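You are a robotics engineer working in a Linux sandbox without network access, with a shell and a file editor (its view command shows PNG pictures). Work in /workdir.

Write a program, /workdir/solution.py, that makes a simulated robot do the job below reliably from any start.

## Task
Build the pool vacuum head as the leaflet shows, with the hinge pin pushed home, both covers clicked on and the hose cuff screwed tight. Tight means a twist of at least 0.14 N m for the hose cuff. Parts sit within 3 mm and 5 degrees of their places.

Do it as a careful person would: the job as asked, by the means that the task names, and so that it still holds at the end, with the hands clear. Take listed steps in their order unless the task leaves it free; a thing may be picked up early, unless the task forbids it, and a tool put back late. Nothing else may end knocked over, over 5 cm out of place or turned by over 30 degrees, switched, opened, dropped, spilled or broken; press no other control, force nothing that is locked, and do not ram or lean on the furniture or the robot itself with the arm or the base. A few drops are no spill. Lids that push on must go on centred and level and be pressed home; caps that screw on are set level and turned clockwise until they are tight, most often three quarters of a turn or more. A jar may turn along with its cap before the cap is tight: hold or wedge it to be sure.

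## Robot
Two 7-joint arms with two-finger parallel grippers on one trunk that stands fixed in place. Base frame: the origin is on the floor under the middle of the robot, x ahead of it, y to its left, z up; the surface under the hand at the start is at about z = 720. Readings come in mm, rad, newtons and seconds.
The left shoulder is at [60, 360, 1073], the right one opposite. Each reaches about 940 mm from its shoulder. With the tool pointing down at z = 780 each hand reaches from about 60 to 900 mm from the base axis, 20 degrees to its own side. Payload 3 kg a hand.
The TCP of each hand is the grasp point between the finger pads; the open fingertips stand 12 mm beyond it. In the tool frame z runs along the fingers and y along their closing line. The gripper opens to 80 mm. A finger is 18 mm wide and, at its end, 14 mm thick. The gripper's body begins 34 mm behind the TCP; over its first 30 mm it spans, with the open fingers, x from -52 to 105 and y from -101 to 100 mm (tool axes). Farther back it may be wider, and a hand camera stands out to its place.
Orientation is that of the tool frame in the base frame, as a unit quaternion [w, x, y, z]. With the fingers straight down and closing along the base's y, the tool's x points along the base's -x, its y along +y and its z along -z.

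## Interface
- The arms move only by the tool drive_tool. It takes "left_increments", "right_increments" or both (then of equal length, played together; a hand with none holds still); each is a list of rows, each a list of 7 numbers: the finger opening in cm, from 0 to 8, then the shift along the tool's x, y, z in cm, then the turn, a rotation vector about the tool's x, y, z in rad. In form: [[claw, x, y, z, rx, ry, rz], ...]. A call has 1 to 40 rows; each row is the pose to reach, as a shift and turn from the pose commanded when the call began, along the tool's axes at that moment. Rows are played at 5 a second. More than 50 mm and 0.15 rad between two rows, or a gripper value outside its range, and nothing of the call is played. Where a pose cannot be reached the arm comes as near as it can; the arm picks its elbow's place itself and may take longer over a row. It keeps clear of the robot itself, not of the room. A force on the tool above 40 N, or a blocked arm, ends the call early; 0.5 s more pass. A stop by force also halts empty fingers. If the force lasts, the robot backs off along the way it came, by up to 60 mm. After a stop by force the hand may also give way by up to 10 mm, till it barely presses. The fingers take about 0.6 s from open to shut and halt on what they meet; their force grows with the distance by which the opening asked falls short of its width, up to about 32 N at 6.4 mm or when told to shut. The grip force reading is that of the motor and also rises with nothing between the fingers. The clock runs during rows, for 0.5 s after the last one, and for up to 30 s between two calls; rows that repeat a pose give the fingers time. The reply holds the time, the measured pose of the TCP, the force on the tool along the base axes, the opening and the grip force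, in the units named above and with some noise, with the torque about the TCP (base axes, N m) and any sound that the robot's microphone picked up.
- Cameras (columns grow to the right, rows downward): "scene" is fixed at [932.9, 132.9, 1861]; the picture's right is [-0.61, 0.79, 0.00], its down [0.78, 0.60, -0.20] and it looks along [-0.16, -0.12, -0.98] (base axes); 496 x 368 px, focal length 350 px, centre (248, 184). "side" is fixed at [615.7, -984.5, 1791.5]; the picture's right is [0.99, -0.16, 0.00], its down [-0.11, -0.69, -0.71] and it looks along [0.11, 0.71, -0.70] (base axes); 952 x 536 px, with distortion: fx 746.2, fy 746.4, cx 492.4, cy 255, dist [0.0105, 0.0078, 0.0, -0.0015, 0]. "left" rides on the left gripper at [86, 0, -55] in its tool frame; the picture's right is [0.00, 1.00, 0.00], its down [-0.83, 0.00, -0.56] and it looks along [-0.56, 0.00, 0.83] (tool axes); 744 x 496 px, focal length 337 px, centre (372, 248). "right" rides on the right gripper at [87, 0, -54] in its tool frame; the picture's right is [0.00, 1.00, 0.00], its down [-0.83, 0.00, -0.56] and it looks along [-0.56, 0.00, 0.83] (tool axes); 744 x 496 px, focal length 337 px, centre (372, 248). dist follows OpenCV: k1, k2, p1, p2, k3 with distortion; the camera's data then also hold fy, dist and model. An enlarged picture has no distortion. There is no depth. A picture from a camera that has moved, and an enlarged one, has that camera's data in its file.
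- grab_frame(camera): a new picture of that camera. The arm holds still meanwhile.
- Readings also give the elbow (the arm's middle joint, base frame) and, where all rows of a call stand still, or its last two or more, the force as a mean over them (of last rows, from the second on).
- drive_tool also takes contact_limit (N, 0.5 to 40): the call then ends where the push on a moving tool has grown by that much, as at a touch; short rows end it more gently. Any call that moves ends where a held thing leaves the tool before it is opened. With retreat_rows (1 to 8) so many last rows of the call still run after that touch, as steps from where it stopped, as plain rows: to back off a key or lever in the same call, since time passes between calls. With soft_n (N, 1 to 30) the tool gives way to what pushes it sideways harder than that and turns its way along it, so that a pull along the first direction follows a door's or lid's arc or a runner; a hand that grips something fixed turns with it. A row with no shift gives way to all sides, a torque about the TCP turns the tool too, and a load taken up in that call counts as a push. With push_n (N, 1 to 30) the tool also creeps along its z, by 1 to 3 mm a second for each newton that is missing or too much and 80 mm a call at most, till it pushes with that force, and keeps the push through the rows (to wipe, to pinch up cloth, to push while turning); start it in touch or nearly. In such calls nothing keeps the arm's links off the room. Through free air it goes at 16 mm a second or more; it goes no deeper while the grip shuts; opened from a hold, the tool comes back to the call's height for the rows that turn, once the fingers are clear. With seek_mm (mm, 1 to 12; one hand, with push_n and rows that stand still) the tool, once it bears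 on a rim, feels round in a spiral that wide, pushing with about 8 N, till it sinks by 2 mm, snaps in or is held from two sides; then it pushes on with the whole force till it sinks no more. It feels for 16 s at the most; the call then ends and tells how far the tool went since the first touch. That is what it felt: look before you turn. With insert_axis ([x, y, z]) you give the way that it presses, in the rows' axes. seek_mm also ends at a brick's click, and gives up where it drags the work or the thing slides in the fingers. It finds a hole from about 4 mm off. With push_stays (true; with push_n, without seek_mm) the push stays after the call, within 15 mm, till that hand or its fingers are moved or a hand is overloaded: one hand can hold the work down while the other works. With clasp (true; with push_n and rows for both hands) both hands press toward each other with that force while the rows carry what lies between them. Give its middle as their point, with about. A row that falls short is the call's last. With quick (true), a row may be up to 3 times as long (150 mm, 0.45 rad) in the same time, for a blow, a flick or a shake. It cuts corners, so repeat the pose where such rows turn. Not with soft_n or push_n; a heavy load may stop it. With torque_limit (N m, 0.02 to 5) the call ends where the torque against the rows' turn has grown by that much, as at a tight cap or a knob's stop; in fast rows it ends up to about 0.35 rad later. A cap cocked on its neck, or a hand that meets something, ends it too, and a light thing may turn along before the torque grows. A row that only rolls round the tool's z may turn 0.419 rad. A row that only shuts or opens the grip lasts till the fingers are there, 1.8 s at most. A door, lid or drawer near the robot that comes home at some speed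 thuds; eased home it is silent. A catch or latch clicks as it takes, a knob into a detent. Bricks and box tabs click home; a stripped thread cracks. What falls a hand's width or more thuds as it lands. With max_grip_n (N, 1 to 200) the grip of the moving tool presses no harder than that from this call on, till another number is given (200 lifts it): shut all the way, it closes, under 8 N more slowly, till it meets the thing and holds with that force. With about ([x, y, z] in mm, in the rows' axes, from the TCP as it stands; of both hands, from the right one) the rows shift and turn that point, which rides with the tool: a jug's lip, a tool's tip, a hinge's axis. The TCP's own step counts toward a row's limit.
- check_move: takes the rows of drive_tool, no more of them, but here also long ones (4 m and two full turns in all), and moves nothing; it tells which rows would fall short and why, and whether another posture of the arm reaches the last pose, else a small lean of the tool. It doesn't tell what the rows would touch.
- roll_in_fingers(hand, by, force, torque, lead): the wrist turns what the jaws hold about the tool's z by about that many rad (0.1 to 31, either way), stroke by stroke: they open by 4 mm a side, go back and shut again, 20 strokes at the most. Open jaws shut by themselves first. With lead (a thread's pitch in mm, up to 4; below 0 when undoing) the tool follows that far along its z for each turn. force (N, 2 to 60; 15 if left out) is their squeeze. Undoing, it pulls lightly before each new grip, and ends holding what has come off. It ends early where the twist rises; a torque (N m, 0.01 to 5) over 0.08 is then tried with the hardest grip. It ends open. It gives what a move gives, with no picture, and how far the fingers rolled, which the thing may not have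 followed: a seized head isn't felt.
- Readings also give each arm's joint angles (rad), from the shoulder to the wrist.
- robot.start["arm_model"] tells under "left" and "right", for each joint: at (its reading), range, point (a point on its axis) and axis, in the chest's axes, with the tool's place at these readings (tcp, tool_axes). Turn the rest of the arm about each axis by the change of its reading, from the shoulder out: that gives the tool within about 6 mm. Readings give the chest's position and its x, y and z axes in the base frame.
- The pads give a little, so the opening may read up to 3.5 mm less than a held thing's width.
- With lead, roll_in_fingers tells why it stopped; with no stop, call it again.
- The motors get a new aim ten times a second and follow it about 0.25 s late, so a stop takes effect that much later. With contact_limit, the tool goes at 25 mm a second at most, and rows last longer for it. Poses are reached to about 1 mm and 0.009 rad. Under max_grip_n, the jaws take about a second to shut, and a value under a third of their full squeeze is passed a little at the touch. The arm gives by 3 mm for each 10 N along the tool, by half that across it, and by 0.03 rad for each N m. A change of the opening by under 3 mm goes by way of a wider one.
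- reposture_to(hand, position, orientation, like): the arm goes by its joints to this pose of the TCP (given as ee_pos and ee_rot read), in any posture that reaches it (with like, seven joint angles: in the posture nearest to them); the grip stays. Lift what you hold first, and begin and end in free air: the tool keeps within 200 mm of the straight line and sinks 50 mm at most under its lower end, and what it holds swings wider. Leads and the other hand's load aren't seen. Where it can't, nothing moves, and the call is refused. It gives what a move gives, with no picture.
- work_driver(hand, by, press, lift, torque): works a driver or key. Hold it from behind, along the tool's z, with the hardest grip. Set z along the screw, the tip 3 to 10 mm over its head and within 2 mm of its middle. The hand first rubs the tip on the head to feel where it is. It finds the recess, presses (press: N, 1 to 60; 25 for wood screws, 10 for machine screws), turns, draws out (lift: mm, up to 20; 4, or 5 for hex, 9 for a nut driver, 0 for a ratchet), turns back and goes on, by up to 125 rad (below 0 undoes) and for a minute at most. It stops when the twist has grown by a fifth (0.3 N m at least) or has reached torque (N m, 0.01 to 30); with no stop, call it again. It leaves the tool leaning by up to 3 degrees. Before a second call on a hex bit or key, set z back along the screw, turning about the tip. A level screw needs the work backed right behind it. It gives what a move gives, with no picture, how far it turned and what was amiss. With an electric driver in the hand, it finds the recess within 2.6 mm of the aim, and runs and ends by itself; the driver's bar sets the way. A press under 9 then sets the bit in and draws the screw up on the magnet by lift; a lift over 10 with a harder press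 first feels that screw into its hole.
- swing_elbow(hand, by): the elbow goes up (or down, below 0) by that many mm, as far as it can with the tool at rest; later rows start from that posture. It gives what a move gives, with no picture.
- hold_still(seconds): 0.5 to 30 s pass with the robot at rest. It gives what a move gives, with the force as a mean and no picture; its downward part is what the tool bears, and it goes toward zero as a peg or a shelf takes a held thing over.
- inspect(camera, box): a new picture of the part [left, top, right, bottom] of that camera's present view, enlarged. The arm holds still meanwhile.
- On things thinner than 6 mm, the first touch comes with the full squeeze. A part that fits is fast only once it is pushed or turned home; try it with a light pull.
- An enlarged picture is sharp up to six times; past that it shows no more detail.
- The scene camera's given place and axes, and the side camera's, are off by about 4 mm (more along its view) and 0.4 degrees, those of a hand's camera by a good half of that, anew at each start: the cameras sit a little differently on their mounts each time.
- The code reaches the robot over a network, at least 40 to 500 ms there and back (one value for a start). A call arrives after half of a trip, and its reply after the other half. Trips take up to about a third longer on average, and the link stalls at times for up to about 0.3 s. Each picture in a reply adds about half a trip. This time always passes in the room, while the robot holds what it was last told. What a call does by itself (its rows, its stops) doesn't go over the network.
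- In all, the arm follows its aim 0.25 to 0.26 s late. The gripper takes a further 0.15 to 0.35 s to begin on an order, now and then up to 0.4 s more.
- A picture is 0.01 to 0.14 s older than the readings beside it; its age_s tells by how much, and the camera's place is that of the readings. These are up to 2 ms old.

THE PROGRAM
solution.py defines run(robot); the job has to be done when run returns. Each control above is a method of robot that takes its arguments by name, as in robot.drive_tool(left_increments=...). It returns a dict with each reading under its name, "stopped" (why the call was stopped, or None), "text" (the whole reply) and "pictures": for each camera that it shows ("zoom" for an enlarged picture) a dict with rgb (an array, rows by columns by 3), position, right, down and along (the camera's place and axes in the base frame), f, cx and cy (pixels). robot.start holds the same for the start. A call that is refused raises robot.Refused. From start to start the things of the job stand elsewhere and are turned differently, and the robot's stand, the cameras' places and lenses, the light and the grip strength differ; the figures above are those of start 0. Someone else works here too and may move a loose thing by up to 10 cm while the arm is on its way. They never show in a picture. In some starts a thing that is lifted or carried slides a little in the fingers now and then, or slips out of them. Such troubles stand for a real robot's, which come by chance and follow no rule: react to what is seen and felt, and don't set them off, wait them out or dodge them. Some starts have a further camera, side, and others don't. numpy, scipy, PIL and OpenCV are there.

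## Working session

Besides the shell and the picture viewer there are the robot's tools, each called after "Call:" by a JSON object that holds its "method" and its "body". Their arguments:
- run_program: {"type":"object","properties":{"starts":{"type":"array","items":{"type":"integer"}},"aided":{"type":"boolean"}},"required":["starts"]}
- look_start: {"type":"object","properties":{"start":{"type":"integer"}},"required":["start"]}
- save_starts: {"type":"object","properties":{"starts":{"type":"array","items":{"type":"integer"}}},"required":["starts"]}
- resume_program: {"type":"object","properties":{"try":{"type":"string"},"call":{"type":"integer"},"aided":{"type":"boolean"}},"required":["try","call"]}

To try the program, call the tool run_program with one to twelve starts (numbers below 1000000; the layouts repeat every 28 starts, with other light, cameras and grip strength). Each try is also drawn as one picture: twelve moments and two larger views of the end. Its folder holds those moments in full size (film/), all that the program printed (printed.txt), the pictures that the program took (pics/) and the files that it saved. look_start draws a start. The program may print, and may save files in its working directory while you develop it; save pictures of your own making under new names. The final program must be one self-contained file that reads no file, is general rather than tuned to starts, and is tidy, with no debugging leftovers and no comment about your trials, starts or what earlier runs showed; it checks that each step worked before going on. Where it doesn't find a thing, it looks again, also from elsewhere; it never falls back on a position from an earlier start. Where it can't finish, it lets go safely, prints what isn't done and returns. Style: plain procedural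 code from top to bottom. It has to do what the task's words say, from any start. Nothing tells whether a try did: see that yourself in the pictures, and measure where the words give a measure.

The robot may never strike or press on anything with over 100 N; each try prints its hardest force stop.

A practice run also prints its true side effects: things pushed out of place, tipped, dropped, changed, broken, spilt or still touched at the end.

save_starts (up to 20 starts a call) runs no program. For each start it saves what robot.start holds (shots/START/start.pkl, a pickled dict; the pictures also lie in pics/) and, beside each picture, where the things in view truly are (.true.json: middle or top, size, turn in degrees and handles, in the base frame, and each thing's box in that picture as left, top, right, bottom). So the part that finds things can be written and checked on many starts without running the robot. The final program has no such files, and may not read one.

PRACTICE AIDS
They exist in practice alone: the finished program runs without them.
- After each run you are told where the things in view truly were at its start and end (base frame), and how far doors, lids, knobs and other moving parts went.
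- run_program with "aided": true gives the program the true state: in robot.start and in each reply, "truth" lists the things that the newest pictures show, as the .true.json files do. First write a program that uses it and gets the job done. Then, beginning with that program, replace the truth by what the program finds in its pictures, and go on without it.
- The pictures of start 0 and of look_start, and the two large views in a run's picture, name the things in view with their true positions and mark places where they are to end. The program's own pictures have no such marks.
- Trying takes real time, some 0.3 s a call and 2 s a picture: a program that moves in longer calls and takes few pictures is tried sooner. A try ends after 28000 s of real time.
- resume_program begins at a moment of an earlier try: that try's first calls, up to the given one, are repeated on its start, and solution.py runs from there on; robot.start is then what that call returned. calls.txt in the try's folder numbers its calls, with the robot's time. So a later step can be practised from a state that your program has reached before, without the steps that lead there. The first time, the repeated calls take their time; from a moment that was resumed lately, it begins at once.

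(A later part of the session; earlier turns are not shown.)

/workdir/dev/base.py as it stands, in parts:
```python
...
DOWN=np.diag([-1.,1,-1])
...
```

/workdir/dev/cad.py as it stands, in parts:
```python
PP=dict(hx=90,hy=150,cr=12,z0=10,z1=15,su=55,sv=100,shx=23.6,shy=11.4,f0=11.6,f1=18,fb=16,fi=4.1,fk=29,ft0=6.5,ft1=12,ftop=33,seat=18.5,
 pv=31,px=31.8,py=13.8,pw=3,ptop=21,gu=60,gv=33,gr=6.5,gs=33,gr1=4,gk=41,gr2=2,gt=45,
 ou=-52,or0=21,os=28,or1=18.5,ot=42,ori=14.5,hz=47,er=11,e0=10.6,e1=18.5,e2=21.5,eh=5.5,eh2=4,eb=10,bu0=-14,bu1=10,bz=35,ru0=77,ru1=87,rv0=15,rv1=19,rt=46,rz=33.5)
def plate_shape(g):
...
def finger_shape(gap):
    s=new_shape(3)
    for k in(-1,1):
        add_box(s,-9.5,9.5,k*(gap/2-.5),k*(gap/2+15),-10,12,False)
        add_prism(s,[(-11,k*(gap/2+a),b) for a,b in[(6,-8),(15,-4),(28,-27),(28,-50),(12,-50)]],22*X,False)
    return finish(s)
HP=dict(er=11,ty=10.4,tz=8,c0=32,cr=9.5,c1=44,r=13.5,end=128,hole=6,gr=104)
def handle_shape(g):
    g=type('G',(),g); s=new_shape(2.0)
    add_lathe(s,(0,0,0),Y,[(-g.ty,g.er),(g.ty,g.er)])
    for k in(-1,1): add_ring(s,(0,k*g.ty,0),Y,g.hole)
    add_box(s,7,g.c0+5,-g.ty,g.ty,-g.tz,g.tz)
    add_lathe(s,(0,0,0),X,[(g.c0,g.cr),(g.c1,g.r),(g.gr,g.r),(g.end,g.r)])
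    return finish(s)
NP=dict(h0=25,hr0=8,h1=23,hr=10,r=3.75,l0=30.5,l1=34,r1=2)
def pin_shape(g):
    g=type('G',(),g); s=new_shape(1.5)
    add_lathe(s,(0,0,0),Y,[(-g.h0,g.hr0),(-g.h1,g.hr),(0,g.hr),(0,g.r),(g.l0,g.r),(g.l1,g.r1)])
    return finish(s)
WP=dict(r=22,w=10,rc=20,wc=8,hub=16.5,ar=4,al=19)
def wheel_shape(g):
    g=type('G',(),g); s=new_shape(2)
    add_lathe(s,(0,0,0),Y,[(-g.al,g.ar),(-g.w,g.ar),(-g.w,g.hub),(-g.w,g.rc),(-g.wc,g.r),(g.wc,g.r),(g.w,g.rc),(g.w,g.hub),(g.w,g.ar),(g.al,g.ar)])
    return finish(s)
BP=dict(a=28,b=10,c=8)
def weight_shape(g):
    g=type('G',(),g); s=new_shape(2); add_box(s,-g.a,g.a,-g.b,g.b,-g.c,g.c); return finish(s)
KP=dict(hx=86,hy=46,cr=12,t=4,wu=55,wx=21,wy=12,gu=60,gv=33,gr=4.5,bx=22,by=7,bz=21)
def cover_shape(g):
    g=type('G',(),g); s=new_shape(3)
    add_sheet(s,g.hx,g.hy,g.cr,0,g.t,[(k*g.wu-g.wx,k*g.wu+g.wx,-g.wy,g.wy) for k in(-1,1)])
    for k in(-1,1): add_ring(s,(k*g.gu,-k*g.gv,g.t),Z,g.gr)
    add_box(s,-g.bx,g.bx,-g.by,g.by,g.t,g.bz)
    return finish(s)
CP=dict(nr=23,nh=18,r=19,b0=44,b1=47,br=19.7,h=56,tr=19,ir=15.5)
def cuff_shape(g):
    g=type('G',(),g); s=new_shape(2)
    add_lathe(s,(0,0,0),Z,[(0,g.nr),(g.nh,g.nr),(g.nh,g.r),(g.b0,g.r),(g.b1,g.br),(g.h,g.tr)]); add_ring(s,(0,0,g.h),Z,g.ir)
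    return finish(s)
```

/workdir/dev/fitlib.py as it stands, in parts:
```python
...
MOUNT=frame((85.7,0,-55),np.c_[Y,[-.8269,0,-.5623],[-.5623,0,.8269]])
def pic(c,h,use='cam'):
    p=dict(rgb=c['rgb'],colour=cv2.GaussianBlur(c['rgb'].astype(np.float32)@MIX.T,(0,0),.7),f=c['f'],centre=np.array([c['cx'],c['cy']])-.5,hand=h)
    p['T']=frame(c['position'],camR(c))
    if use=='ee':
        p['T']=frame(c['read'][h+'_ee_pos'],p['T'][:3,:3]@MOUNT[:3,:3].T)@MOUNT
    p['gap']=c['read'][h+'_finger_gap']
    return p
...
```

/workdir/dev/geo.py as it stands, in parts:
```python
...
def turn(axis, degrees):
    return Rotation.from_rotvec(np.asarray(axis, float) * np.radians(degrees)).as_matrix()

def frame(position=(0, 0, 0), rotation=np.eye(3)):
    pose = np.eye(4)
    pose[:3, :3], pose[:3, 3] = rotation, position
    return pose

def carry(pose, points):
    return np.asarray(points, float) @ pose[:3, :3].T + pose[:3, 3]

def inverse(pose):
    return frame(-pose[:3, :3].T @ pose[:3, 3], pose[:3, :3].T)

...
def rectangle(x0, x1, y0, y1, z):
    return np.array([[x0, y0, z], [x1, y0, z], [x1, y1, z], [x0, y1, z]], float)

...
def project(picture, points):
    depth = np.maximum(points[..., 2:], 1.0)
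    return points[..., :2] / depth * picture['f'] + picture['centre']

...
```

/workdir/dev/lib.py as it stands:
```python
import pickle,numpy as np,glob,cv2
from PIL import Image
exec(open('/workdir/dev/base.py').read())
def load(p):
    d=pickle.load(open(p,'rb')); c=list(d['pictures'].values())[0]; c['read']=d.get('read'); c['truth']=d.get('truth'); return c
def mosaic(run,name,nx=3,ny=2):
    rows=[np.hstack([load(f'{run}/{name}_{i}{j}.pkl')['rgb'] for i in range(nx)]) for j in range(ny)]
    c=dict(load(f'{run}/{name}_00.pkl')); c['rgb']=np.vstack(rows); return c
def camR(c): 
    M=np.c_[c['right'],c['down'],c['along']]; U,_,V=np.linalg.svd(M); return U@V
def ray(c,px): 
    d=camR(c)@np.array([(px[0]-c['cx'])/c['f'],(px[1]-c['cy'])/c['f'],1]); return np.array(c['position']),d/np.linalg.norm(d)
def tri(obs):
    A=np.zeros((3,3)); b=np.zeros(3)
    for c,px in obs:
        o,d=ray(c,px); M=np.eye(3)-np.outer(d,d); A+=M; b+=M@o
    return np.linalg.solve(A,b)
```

View /workdir/m0.png

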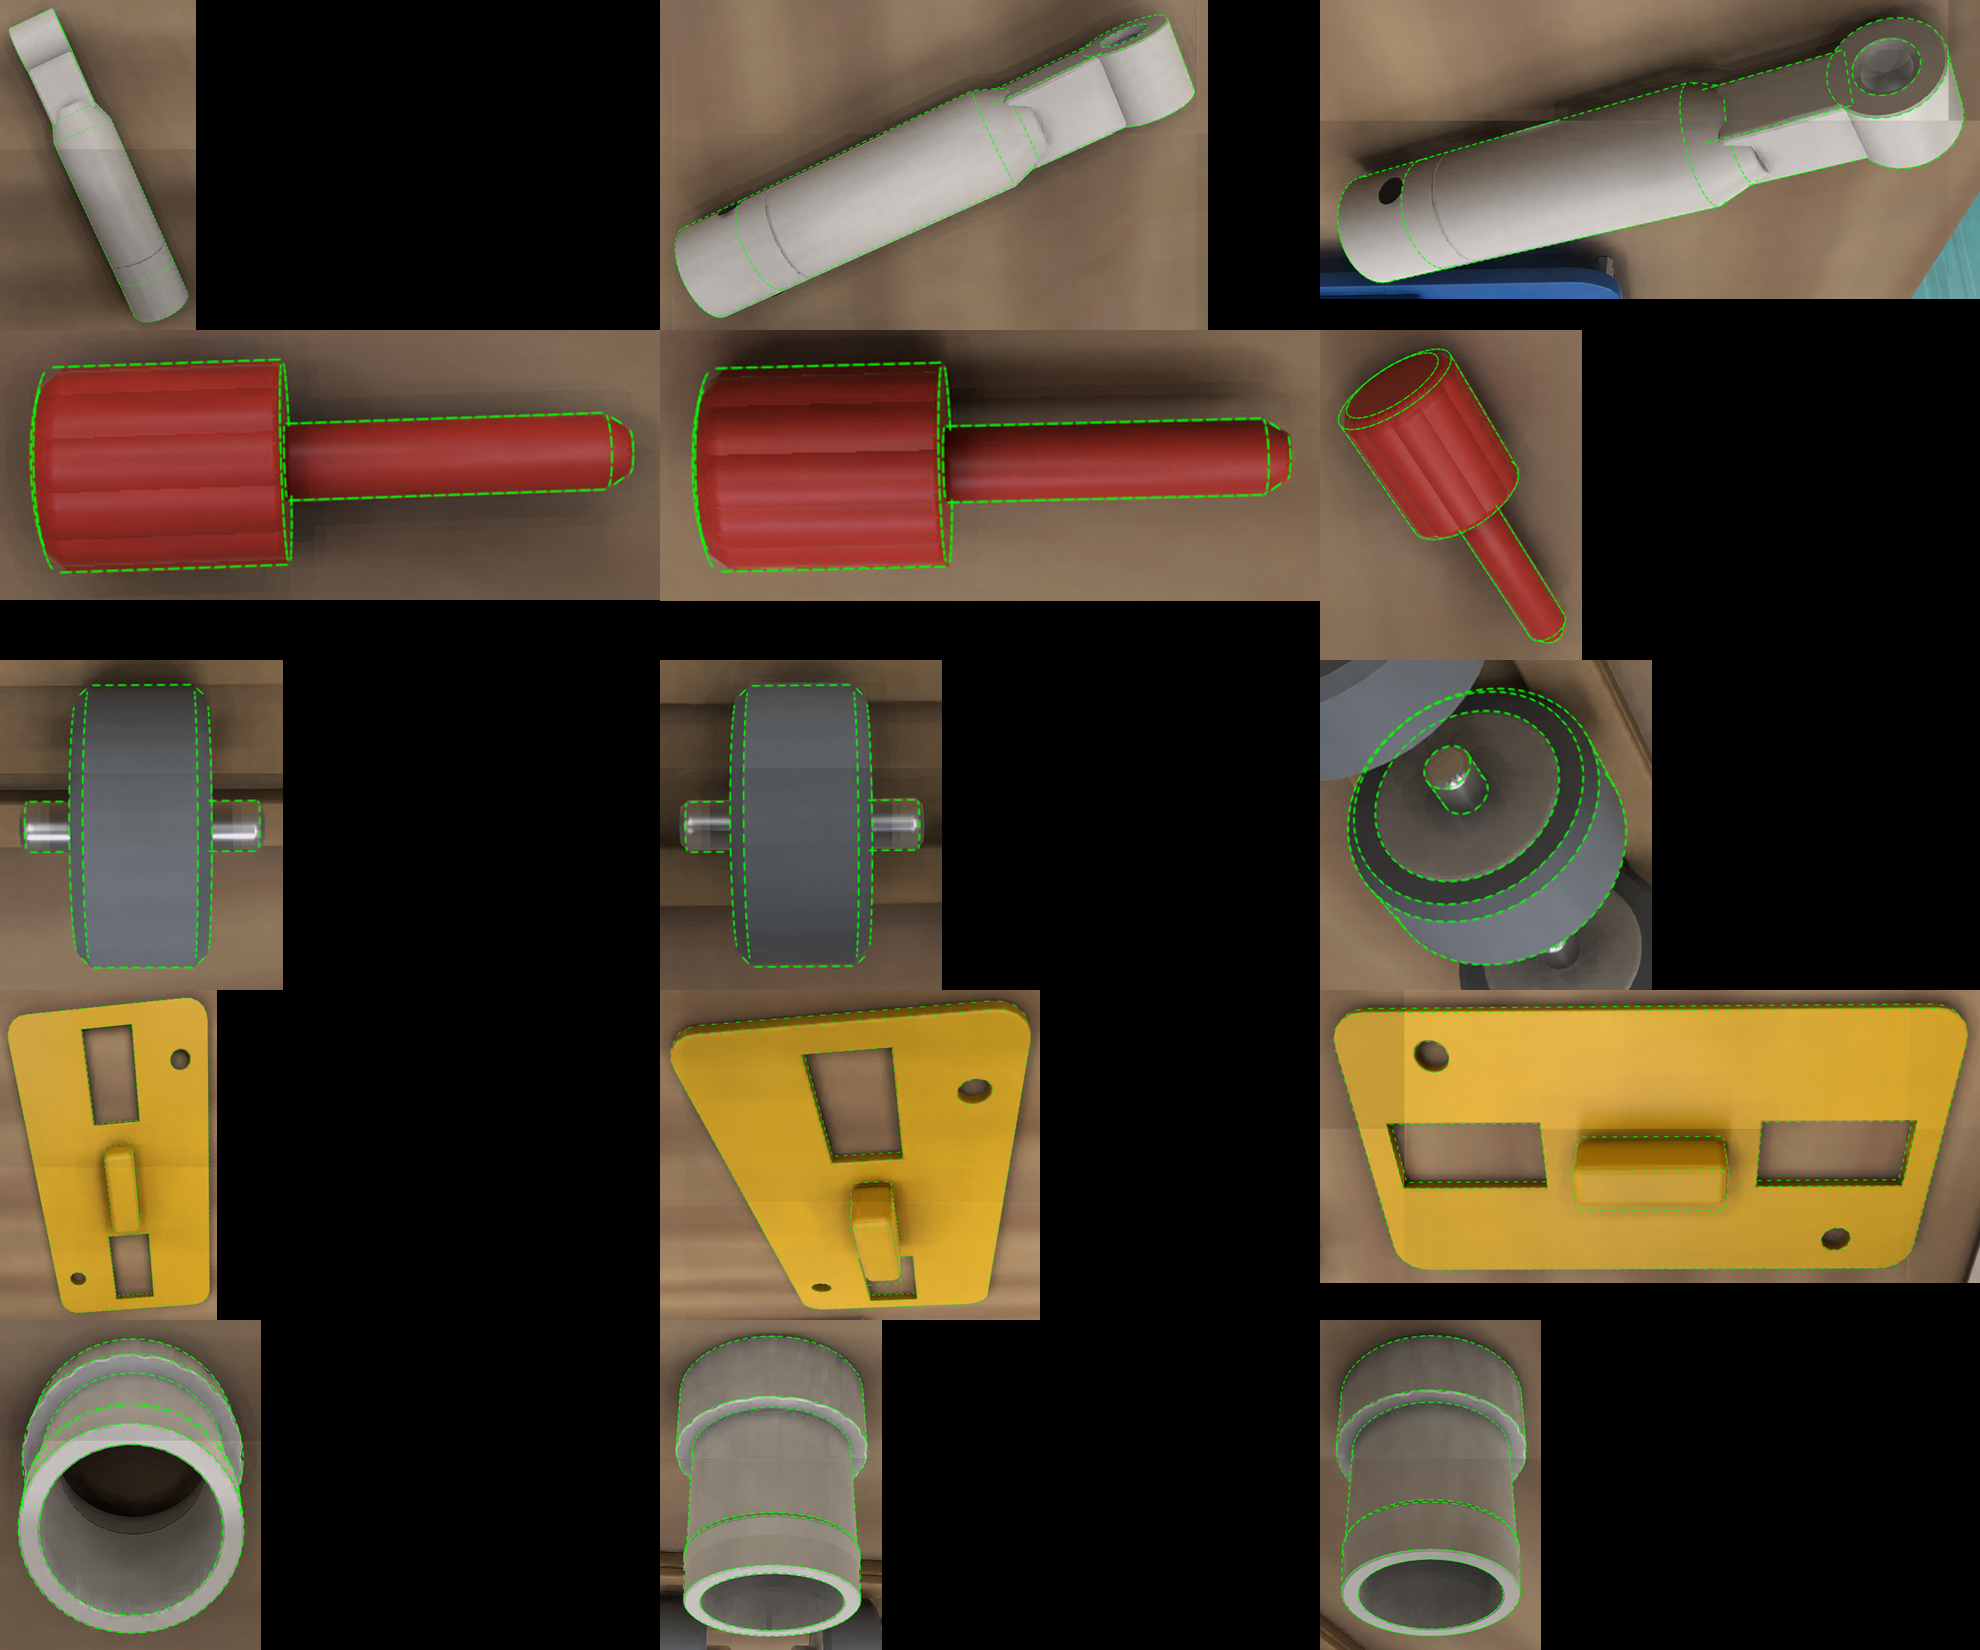

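```bash
cd /workdir; cat > dev/truthlib.py <<'E'
import json
KIND={'vacuum head plate':'plate','pole handle':'handle','hinge pin':'pin','vacuum head wheel':'wheel','ballast weight':'weight','wheel cover':'cover','hose cuff':'cuff'}
def true_pose(t):
    k=KIND[t['name']]; T=frame(t['centre'],turn(Z,t['yaw']+90))
    off={'plate':(0,0,-29),'handle':(-58.5,0,0),'pin':(0,-5.5,0),'cover':(0,0,-10.5),'cuff':(0,0,-28)}.get(k,(0,0,0))
    return k,T@frame(off)
def start_truth(s):
    th={}
    for c in ['scene','left','right','side']:
        try: j=json.load(open(f'/workdir/shots/{s}/pics/000_{c}.true.json'))
        except: continue
        for t in j['things']:
            if t['name'] in KIND: th[(t['name'],tuple(t['centre']))]=t
    return [true_pose(t) for t in th.values()]
E
cat > dev/t4.py <<'E'
exec(open('dev/fitlib.py').read()); exec(open('dev/truthlib.py').read())
SH=dict(plate=plate_shape(PP),handle=handle_shape(HP),pin=pin_shape(NP),wheel=wheel_shape(WP),weight=weight_shape(BP),cover=cover_shape(KP),cuff=cuff_shape(CP))
def sil(p,sh,pose):
    m=np.zeros(p['rgb'].shape[:2],np.uint8)
    for h in sh['hulls']: cv2.fillConvexPoly(m,cv2.convexHull(project(p,carry(pose,h)).round().astype(np.int32)),1)
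    return m
for s in range(0,28,2):
    d=pickle.load(open(f'shots/{s}/start.pkl','rb'))
    for h in['left','right']:
        c=d['pictures'][h]; c['read']=d; p=pic(c,h,'ee'); Ti=inverse(p['T'])
        fm=cv2.dilate(sil(p,finger_shape(80),inverse(MOUNT)),np.ones((15,15)))
        lg=np.log(cv2.GaussianBlur(p['rgb'].astype(np.float32),(0,0),1)+4); F=np.dstack([lg[...,0]-lg[...,2],lg[...,1]-(lg[...,0]+lg[...,2])/2,lg.mean(2)])
        tab=np.zeros_like(fm); cv2.fillConvexPoly(tab,project(p,carry(Ti,rectangle(580,930,-480,500,720))).astype(np.int32),1)
        M={}
        for k,T in start_truth(s):
            m=sil(p,SH[k],Ti@T); tab[cv2.dilate(m,np.ones((9,9)))>0]=0; M[k]=M.get(k,0)|cv2.erode(m,np.ones((7,7)))
        tv=F[(tab>0)&(fm==0)]; t0=np.median(tv,0)
        o=f'{s} {h[0]} tab {t0} w{np.percentile(tv[:,0]-t0[0],[1,5,95])} '
        for k in SH:
            v=F[(M[k]>0)&(fm==0)]-t0
            if len(v)>40: o+=f'|{k[:3]} {np.percentile(v[:,0],[50,90])} g{np.median(v[:,1]):.2f} l{np.median(v[:,2]):.1f}'
        print(o)
E
python3 dev/t4.py
```

```text
0 l tab [0.47 0.08 4.77] w[-0.05 -0.03  0.04] |pla [-1.58 -1.44] g0.04 l-0.4|han [-0.38 -0.32] g-0.03 l0.4|whe [-0.34 -0.29] g-0.02 l-0.1|wei [-0.44 -0.17] g-0.03 l-0.1|cov [1.16 1.22] g0.54 l-0.1
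0 r tab [0.59 0.05 4.74] w[-0.06 -0.04  0.05] |pla [-1.6  -1.43] g0.04 l-0.4|han [-0.38 -0.35] g-0.03 l0.6|pin [0.65 0.83] g-0.45 l-0.3|whe [-0.47 -0.31] g-0.03 l-0.1|wei [-0.08 -0.03] g-0.00 l-1.1|cov [1.19 1.42] g0.56 l-0.1|cuf [-0.3  -0.22] g-0.01 l-0.0
2 l tab [0.46 0.04 5.05] w[-0.05 -0.03  0.06] |pla [-1.53 -1.39] g0.04 l-0.3|han [-0.36 -0.21] g-0.03 l0.3|whe [-0.29 -0.25] g-0.03 l-0.2|wei [-0.39 -0.33] g-0.04 l-0.1|cov [1.12 1.25] g0.52 l-0.1|cuf [-0.24 -0.2 ] g-0.02 l-0.1
2 r tab [0.43 0.04 5.1 ] w[-0.05 -0.03  0.05] |pla [-1.58 -1.43] g0.06 l-0.4|han [-0.42 -0.36] g-0.04 l0.5|pin [0.58 0.85] g-0.43 l-0.3|whe [-0.4  -0.24] g-0.03 l-0.1|wei [-0.39 -0.13] g-0.03 l-0.5|cov [1.15 1.38] g0.54 l-0.2|cuf [-0.27 -0.2 ] g-0.02 l-0.1
4 l tab [0.45 0.04 5.  ] w[-0.05 -0.03  0.07] |pla [-1.47 -1.3 ] g0.03 l-0.3|whe [-0.27 -0.21] g-0.04 l-0.3|wei [-0.43 -0.36] g-0.04 l-0.2|cov [1.1  1.29] g0.52 l-0.1
4 r tab [0.55 0.05 5.  ] w[-0.05 -0.04  0.06] |pla [-1.57 -1.4 ] g0.05 l-0.4|han [-0.42 -0.39] g-0.03 l0.5|pin [0.68 1.04] g-0.45 l-0.3|whe [-0.45 -0.28] g-0.03 l-0.1|wei [-0.41 -0.1 ] g-0.04 l-0.5|cov [1.07 1.58] g0.51 l-0.2|cuf [-0.32 -0.27] g-0.03 l-0.1
6 l tab [0.34 0.03 4.81] w[-0.06 -0.04  0.05] |pla [-1.61 -1.46] g0.05 l-0.3|han [-0.34 -0.28] g-0.02 l0.2|whe [-0.4 -0.2] g-0.02 l-0.3|wei [-0.45 -0.2 ] g-0.03 l-0.2|cov [1.12 1.17] g0.52 l-0.0|cuf [-0.32 -0.28] g-0.01 l0.1
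6 r tab [0.44 0.02 4.67] w[-0.07 -0.04  0.05] |pla [-1.62 -1.46] g0.05 l-0.4|han [-0.37 -0.34] g-0.02 l0.5|pin [0.68 0.93] g-0.47 l-0.4|whe [-0.49 -0.34] g-0.02 l0.0|cuf [-0.34 -0.3 ] g-0.01 l0.1
8 l tab [0.52 0.06 4.92] w[-0.07 -0.06  0.06] |pla [-1.47 -1.28] g0.01 l-0.3|whe [-0.3  -0.25] g-0.04 l-0.3|wei [-0.44 -0.27] g-0.04 l-0.3|cov [1.17 1.36] g0.54 l-0.1
8 r tab [0.5  0.05 5.07] w[-0.05 -0.03  0.06] |pla [-1.61 -1.46] g0.06 l-0.4|han [-0.47 -0.41] g-0.04 l0.5|pin [0.62 0.88] g-0.44 l-0.3|whe [-0.46 -0.3 ] g-0.03 l-0.1|wei [-0.42 -0.09] g-0.04 l-0.4|cov [1.18 1.68] g0.58 l-0.2|cuf [-0.31 -0.26] g-0.02 l-0.0
10 l tab [0.48 0.04 4.73] w[-0.05 -0.03  0.04] |pla [-1.67 -1.51] g0.06 l-0.4|han [-0.38 -0.28] g-0.02 l0.5|whe [-0.38 -0.3 ] g-0.02 l-0.1|wei [-0.46 -0.07] g-0.03 l-0.3|cov [1.24 1.32] g0.57 l-0.1|cuf [-0.31 -0.28] g-0.01 l0.1
10 r tab [0.5  0.03 4.65] w[-0.05 -0.03  0.05] |pla [-1.68 -1.52] g0.06 l-0.4|han [-0.38 -0.35] g-0.02 l0.5|pin [0.65 0.88] g-0.47 l-0.3|whe [-0.48 -0.32] g-0.03 l-0.1|wei [-0.2  -0.11] g-0.03 l-0.8|cov [1.17 1.71] g0.54 l0.0|cuf [-0.32 -0.27] g-0.02 l0.0
12 l tab [0.69 0.2  4.51] w[-0.07 -0.05  0.05] |pla [-1.68 -1.53] g0.05 l-0.4|han [-0.39 -0.27] g-0.03 l0.5|whe [-0.35 -0.3 ] g-0.02 l-0.1|wei [-0.45 -0.39] g-0.03 l-0.2|cov [1.27 1.42] g0.59 l-0.1|cuf [-0.3  -0.28] g-0.01 l0.1
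12 r tab [0.33 0.05 4.65] w[-0.04 -0.03  0.04] |pla [-1.65 -1.48] g0.07 l-0.4|han [-0.36 -0.33] g-0.02 l0.6|pin [0.7  0.95] g-0.49 l-0.4|whe [-0.44 -0.28] g-0.02 l-0.0|cov [1.09 1.13] g0.50 l0.1|cuf [-0.29 -0.24] g-0.00 l0.1
14 l tab [0.19 0.09 5.05] w[-0.05 -0.03  0.04] |pla [-1.6  -1.45] g0.05 l-0.4|han [-0.31 -0.23] g-0.03 l0.2|whe [-0.36 -0.3 ] g-0.02 l-0.2|wei [-0.44 -0.31] g-0.03 l-0.2|cov [1.16 1.22] g0.53 l-0.0
14 r tab [0.36 0.04 4.85] w[-0.05 -0.03  0.06] |pla [-1.6  -1.42] g0.06 l-0.4|han [-0.34 -0.33] g-0.03 l0.5|pin [0.53 0.88] g-0.40 l-0.5|whe [-0.44 -0.26] g-0.02 l-0.0|cov [1.14 1.17] g0.53 l-0.0|cuf [-0.27 -0.2 ] g-0.01 l-0.0
16 l tab [0.31 0.02 4.96] w[-0.05 -0.04  0.05] |pla [-1.55 -1.39] g0.05 l-0.4|han [-0.32 -0.14] g-0.03 l0.1|whe [-0.35 -0.17] g-0.02 l-0.2|wei [-0.45 -0.39] g-0.04 l-0.1|cov [1.12 1.22] g0.51 l-0.0
16 r tab [0.28 0.02 4.89] w[-0.04 -0.03  0.05] |pla [-1.58 -1.42] g0.06 l-0.4|han [-0.33 -0.32] g-0.02 l0.5|pin [0.61 0.83] g-0.45 l-0.3|whe [-0.45 -0.25] g-0.02 l-0.1|cov [0.59 1.01] g0.21 l-0.3|cuf [-0.29 -0.26] g-0.01 l0.1
18 l tab [0.43 0.04 4.78] w[-0.08 -0.05  0.05] |pla [-1.68 -1.52] g0.07 l-0.4|whe [-0.36 -0.33] g-0.04 l-0.1|wei [-0.45 -0.33] g-0.04 l-0.2|cov [1.17 1.26] g0.54 l-0.1
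18 r tab [0.44 0.03 4.95] w[-0.05 -0.03  0.05] |pla [-1.59 -1.43] g0.04 l-0.4|han [-0.36 -0.35] g-0.02 l0.5|pin [0.73 1.01] g-0.48 l-0.3|whe [-0.48 -0.31] g-0.02 l0.0|cov [1.12 1.39] g0.51 l-0.0|cuf [-0.31 -0.29] g-0.01 l0.2
20 l tab [0.31 0.03 4.67] w[-0.11 -0.07  0.05] |pla [-1.53 -1.38] g0.05 l-0.4|han [-0.32 -0.27] g-0.01 l0.4|whe [-0.33 -0.24] g-0.01 l-0.3|wei [-0.51 -0.4 ] g-0.04 l0.1|cov [1.09 1.19] g0.50 l-0.1
20 r tab [0.39 0.03 4.68] w[-0.04 -0.03  0.04] |pla [-1.66 -1.48] g0.07 l-0.5|han [-0.35 -0.3 ] g-0.02 l0.5|pin [0.65 0.84] g-0.45 l-0.4|whe [-0.48 -0.35] g-0.02 l-0.1|cov [1.11 1.66] g0.52 l-0.2|cuf [-0.3  -0.27] g-0.01 l-0.1
22 l tab [0.35 0.04 4.94] w[-0.07 -0.05  0.04] |pla [-1.48 -1.27] g0.01 l-0.3|wei [-0.41 -0.26] g-0.04 l-0.0|cov [1.14 1.24] g0.52 l-0.1
22 r tab [0.4  0.03 4.96] w[-0.04 -0.03  0.05] |pla [-1.54 -1.4 ] g0.04 l-0.4|han [-0.35 -0.33] g-0.02 l0.5|pin [0.62 0.83] g-0.44 l-0.2|whe [-0.46 -0.32] g-0.03 l0.0|cov [1.15 1.34] g0.52 l-0.1|cuf [-0.26 -0.2 ] g-0.01 l0.1
24 l tab [0.43 0.05 5.01] w[-0.04 -0.03  0.05] |pla [-1.55 -1.39] g0.04 l-0.4|han [-0.34 -0.18] g-0.03 l0.4|pin [0.98 1.27] g-0.50 l-0.9|whe [-0.32 -0.2 ] g-0.03 l-0.3|wei [-0.4  -0.05] g-0.03 l-0.3|cov [1.16 1.23] g0.53 l-0.2
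24 r tab [0.54 0.05 5.06] w[-0.03 -0.02  0.09] |whe [-0.27 -0.16] g-0.02 l-0.3|cuf [-0.22 -0.17] g-0.02 l-0.2
26 l tab [0.44 0.04 5.14] w[-0.05 -0.03  0.04] |pla [-1.57 -1.41] g0.04 l-0.4|han [-0.37 -0.23] g-0.03 l0.4|whe [-0.39 -0.27] g-0.03 l-0.1|wei [-0.41 -0.18] g-0.04 l-0.3|cov [0.97 1.12] g0.57 l-0.1
26 r tab [0.39 0.05 4.94] w[-0.04 -0.03  0.05] |pla [-1.61 -1.46] g0.06 l-0.3|han [-0.37 -0.35] g-0.03 l0.5|pin [0.67 0.87] g-0.47 l-0.3|whe [-0.48 -0.4 ] g-0.03 l0.0|wei [-0.41 -0.13] g-0.04 l-0.2|cov [1.01 1.31] g0.48 l0.1|cuf [-0.3  -0.28] g-0.02 l0.1
```

```bash
cd /workdir; cat > dev/t5.py <<'E'
exec(open('dev/fitlib.py').read()); exec(open('dev/truthlib.py').read())
SHO={'left':np.array([60,360,1073.]),'right':np.array([60,-360,1073.])}
def stretch(h,T):
    v=T[:3,3]-207*T[:3,2]-SHO[h]; a=v@T[:3,2]; return np.hypot(a,np.linalg.norm(v-a*T[:3,2])-88)
for s in range(28):
    o=[]
    for k,T in start_truth(s):
        if k in('wheel','cover'):
            h='right' if k=='wheel' else 'left'
            G=lambda th: T@frame((0,0,0),turn(Y,-th)@DOWN)@frame((0,0,-17))
            v=[stretch(h,G(th)) for th in range(0,60,5)]
            ok=[i*5 for i,x in enumerate(v) if x<700]
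            o.append((k[0],ok[0] if ok else f'min{min(v):.0f}@{np.argmin(v)*5}'))
    print(s,o)
E
python3 dev/t5.py
```

```text
0 [('w', 5), ('w', 5), ('w', 5), ('w', 10), ('c', 20), ('c', 0)]
1 [('w', 25), ('w', 15), ('w', 5), ('w', 5), ('c', 'min701@55'), ('c', 5)]
2 [('w', 0), ('w', 0), ('w', 0), ('w', 5), ('c', 0), ('c', 0)]
3 [('w', 10), ('w', 5), ('w', 0), ('w', 0), ('c', 25), ('c', 0)]
4 [('w', 5), ('w', 5), ('w', 5), ('w', 5), ('c', 15), ('c', 0)]
5 [('w', 5), ('w', 5), ('w', 0), ('w', 0), ('c', 0), ('c', 0)]
6 [('w', 'min706@55'), ('w', 30), ('w', 15), ('w', 10), ('c', 0), ('c', 0)]
7 [('w', 0), ('w', 0), ('w', 0), ('w', 0), ('c', 0), ('c', 0)]
8 [('w', 5), ('w', 0), ('w', 0), ('w', 0), ('c', 5), ('c', 0)]
9 [('w', 0), ('w', 0), ('w', 5), ('w', 15), ('c', 10), ('c', 5)]
10 [('w', 0), ('w', 0), ('w', 5), ('w', 10), ('c', 0), ('c', 0)]
11 [('w', 20), ('w', 10), ('w', 5), ('w', 5), ('c', 0), ('c', 5)]
12 [('w', 5), ('w', 10), ('w', 15), ('w', 25), ('c', 0), ('c', 5)]
13 [('w', 40), ('w', 20), ('w', 10), ('w', 5), ('c', 5), ('c', 5)]
14 [('w', 0), ('w', 5), ('w', 10), ('w', 20), ('c', 0), ('c', 10)]
15 [('w', 10), ('w', 10), ('w', 5), ('w', 10), ('c', 0), ('c', 0)]
16 [('w', 'min713@55'), ('w', 30), ('w', 15), ('w', 5), ('c', 5), ('c', 0)]
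17 [('w', 5), ('w', 0), ('w', 0), ('w', 0), ('c', 10), ('c', 0)]
18 [('w', 5), ('w', 5), ('w', 5), ('w', 5), ('c', 10), ('c', 5)]
19 [('w', 15), ('w', 10), ('w', 5), ('w', 5), ('c', 0), ('c', 5)]
20 [('w', 5), ('w', 5), ('w', 5), ('w', 5), ('c', 0), ('c', 10)]
21 [('w', 5), ('w', 5), ('w', 5), ('w', 5), ('c', 30), ('c', 0)]
22 [('w', 5), ('w', 5), ('w', 5), ('w', 5), ('c', 15), ('c', 10)]
23 [('w', 10), ('w', 5), ('w', 0), ('w', 0), ('c', 10), ('c', 0)]
24 [('w', 10), ('w', 5), ('w', 5), ('w', 10), ('c', 10), ('c', 0)]
25 [('w', 0), ('w', 0), ('w', 0), ('w', 0), ('c', 0), ('c', 0)]
26 [('w', 5), ('w', 0), ('w', 0), ('w', 0), ('c', 0), ('c', 0)]
27 [('w', 5), ('w', 5), ('w', 5), ('w', 10), ('c', 20), ('c', 5)]
```

```bash
cd /workdir; ls -la . dev runs; cat dev/base.py
```

```text
.:
total 5884
drwxr-xr-x  7 agent agent    4096 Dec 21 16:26 .
drwxr-xr-x 22 root  root     4096 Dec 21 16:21 ..
drwxr-xr-x  2 agent agent    4096 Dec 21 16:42 dev
-rw-r--r--  1 agent agent     563 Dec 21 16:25 dump.py
-rw-r--r--  1 agent agent   39242 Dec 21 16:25 dump.txt
-rw-r--r--  1 agent agent 2020037 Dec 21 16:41 m0.png
-rw-r--r--  1 agent agent 3921900 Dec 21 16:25 m1.png
drwxr-xr-x  2 agent agent    4096 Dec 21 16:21 pics
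drwxr-xr-x  6 agent agent    4096 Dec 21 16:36 runs
drwxr-xr-x 30 agent agent    4096 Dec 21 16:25 shots
-rw-r--r--  1 agent agent    4053 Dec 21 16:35 solution.py
drwxr-xr-x  3 agent agent    4096 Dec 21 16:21 start0

dev:
total 72028
drwxr-xr-x 2 agent agent    4096 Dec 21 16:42 .
drwxr-xr-x 7 agent agent    4096 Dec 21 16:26 ..
-rw-r--r-- 1 agent agent 2018227 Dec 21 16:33 b0.png
-rw-r--r-- 1 agent agent    2869 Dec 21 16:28 base.py
-rw-r--r-- 1 agent agent    3840 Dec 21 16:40 cad.py
-rw-r--r-- 1 agent agent     502 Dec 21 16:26 e1.py
-rw-r--r-- 1 agent agent     850 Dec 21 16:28 e2.py
-rw-r--r-- 1 agent agent    1382 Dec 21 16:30 e3.py
-rw-r--r-- 1 agent agent    1184 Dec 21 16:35 e4.py
-rw-r--r-- 1 agent agent    2743 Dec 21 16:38 fitlib.py
-rw-r--r-- 1 agent agent    7755 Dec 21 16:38 geo.py
-rw-r--r-- 1 agent agent 2043177 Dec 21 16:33 h0.png
-rw-r--r-- 1 agent agent 2079775 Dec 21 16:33 h1.png
-rw-r--r-- 1 agent agent 2243234 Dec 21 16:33 h2.png
-rw-r--r-- 1 agent agent 2223596 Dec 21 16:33 h3.png
-rw-r--r-- 1 agent agent 2054955 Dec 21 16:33 k0.png
-rw-r--r-- 1 agent agent 2140398 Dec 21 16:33 k1.png
-rw-r--r-- 1 agent agent 2032283 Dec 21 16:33 k2.png
-rw-r--r-- 1 agent agent 2139190 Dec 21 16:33 k3.png
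-rw-r--r-- 1 agent agent     856 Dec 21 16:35 lib.py
-rw-r--r-- 1 agent agent 2308331 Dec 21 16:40 o0.png
-rw-r--r-- 1 agent agent 2249608 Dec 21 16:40 o1.png
-rw-r--r-- 1 agent agent 2361641 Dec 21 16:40 o2.png
-rw-r--r-- 1 agent agent 2372418 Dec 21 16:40 o3.png
-rw-r--r-- 1 agent agent 2175142 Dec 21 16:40 o4.png
-rw-r--r-- 1 agent agent 2421572 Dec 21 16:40 o5.png
-rw-r--r-- 1 agent agent 2303309 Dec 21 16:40 o6.png
-rw-r--r-- 1 agent agent 2169543 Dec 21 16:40 o7.png
-rw-r--r-- 1 agent agent 2391848 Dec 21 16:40 o8.png
-rw-r--r-- 1 agent agent 2432420 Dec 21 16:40 o9.png
-rw-r--r-- 1 agent agent 3124406 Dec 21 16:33 pc.png
-rw-r--r-- 1 agent agent    2261 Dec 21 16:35 t1.py
-rw-r--r-- 1 agent agent     756 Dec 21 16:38 t2.py
-rw-r--r-- 1 agent agent    2086 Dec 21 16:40 t3.py
-rw-r--r-- 1 agent agent    1460 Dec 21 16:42 t4.py
-rw-r--r-- 1 agent agent     686 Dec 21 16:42 t5.py
-rw-r--r-- 1 agent agent     735 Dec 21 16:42 truthlib.py
-rw-r--r-- 1 agent agent 2196396 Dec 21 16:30 v0.png
-rw-r--r-- 1 agent agent 2139822 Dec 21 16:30 v1.png
-rw-r--r-- 1 agent agent 2266975 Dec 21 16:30 v2.png
-rw-r--r-- 1 agent agent 2286889 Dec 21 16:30 v3.png
-rw-r--r-- 1 agent agent 2096748 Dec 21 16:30 v4.png
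-rw-r--r-- 1 agent agent 2327376 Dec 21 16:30 v5.png
-rw-r--r-- 1 agent agent 2175388 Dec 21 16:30 v6.png
-rw-r--r-- 1 agent agent 2086342 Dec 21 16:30 v7.png
-rw-r--r-- 1 agent agent 2291198 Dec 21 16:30 v8.png
-rw-r--r-- 1 agent agent 2329008 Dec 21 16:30 v9.png
-rw-r--r-- 1 agent agent 2042101 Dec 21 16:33 w0.png
-rw-r--r-- 1 agent agent 1990380 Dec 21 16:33 w1.png
-rw-r--r-- 1 agent agent 2105182 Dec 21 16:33 w2.png

runs:
total 24
drwxr-xr-x 6 agent agent 4096 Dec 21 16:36 .
drwxr-xr-x 7 agent agent 4096 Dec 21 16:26 ..
drwxr-xr-x 4 agent agent 4096 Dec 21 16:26 003_start2
drwxr-xr-x 4 agent agent 4096 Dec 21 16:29 004_start3
drwxr-xr-x 4 agent agent 4096 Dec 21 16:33 005_start3
drwxr-xr-x 4 agent agent 4096 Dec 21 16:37 006_start3
import numpy as np, cv2, pickle, time
from scipy.spatial.transform import Rotation as Rot
from PIL import Image
np.set_printoptions(suppress=True,precision=2,linewidth=200)
def q2R(q):
    return Rot.from_quat([q[1],q[2],q[3],q[0]]).as_matrix()
def R2q(R):
    x,y,z,w=Rot.from_matrix(R).as_quat(); return [float(w),float(x),float(y),float(z)]
def Rz(a): return Rot.from_rotvec([0,0,a]).as_matrix()
def Ry(a): return Rot.from_rotvec([0,a,0]).as_matrix()
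def Rx(a): return Rot.from_rotvec([a,0,0]).as_matrix()
DOWN=np.diag([-1.,1,-1])
CAMP=np.array([85.7,0,-55.]); CAMA=np.array([-0.5623,0,0.8269])
class S: pass
st=S()
def init(robot):
    st.robot=robot; st.last=robot.start; st.n=0
    st.pose={h:(np.array(robot.start[h+'_ee_pos']),q2R(robot.start[h+'_ee_rot'])) for h in('left','right')}
    st.grip={h:min(8.0,robot.start[h+'_finger_gap']/10) for h in('left','right')}
def meas(h): return np.array(st.last[h+'_ee_pos']),q2R(st.last[h+'_ee_rot'])
def move(h,p,R=None,g=None,step=40,astep=0.12,hold=0,quiet=False,**kw):
    p0,R0=st.pose[h]
    if R is None: R=R0
    if p is None: p=p0
    p=np.array(p,float)
    if g is not None: st.grip[h]=g
    d=R0.T@(p-p0); rv=Rot.from_matrix(R0.T@R).as_rotvec()
    n=int(max(1,np.ceil(np.linalg.norm(d)/step),np.ceil(np.linalg.norm(rv)/astep)))
    rows=[[st.grip[h]]+list(d/10*k/n)+list(rv*k/n) for k in range(1,n+1)]
    rows+= [rows[-1]]*hold
    r=st.robot.drive_tool(**{h+'_increments':[[float(x) for x in r] for r in rows]},**kw)
    st.last=r
    p1,R1=meas(h)
    ae=np.linalg.norm(Rot.from_matrix(R1.T@R).as_rotvec())
    st.pose[h]=(p,R)
    if r['stopped'] or np.linalg.norm(p1-p)>6: st.pose[h]=(p1,R1)
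    if not quiet: print(h,'->',np.round(p,1),'err',p1-p,'ang',round(ae,4),r['stopped'],'F',r[h+'_force'],'T',r[h+'_wrist_torque'],'gap',r[h+'_finger_gap'],r[h+'_gripper_force'],[l for l in r['text'].split('\n') if not l.startswith(('left_','right_','chest','time_s','right joints','left joints'))])
    return r
def save(name,r):
    pickle.dump(r,open(name+'.pkl','wb'))
def shot(h,name):
    r=st.robot.grab_frame(camera=h); r['read']={k:v for k,v in st.last.items() if k!='pictures'}; save(name,r); return r
def zoom(h,box,name):
    r=st.robot.inspect(camera=h,box=box); r['read']={k:v for k,v in st.last.items() if k!='pictures'}; save(name,r); return r
def tool(yaw,tilt,side=0): return Rz(np.radians(yaw))@Rx(np.radians(side))@Ry(-np.radians(tilt))@DOWN
def look(h,target,dist,R,hold=4):
    c=np.array(target,float)-dist*(R@CAMA)
    return move(h,c-R@CAMP,R,hold=hold)
def tiles(h,name,nx=3,ny=2,k=3):
    shot(h,name)
    w,hh=744//k,496//k
    x0=372-nx*w//2; y0=max(0,230-ny*hh//2)
    for i in range(nx):
        for j in range(ny):
            zoom(h,[x0+i*w,y0+j*hh,x0+(i+1)*w,y0+(j+1)*hh],f'{name}_{i}{j}')
def truth(name):
    return [t for t in st.robot.start['truth'] if name in t['name']]
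```

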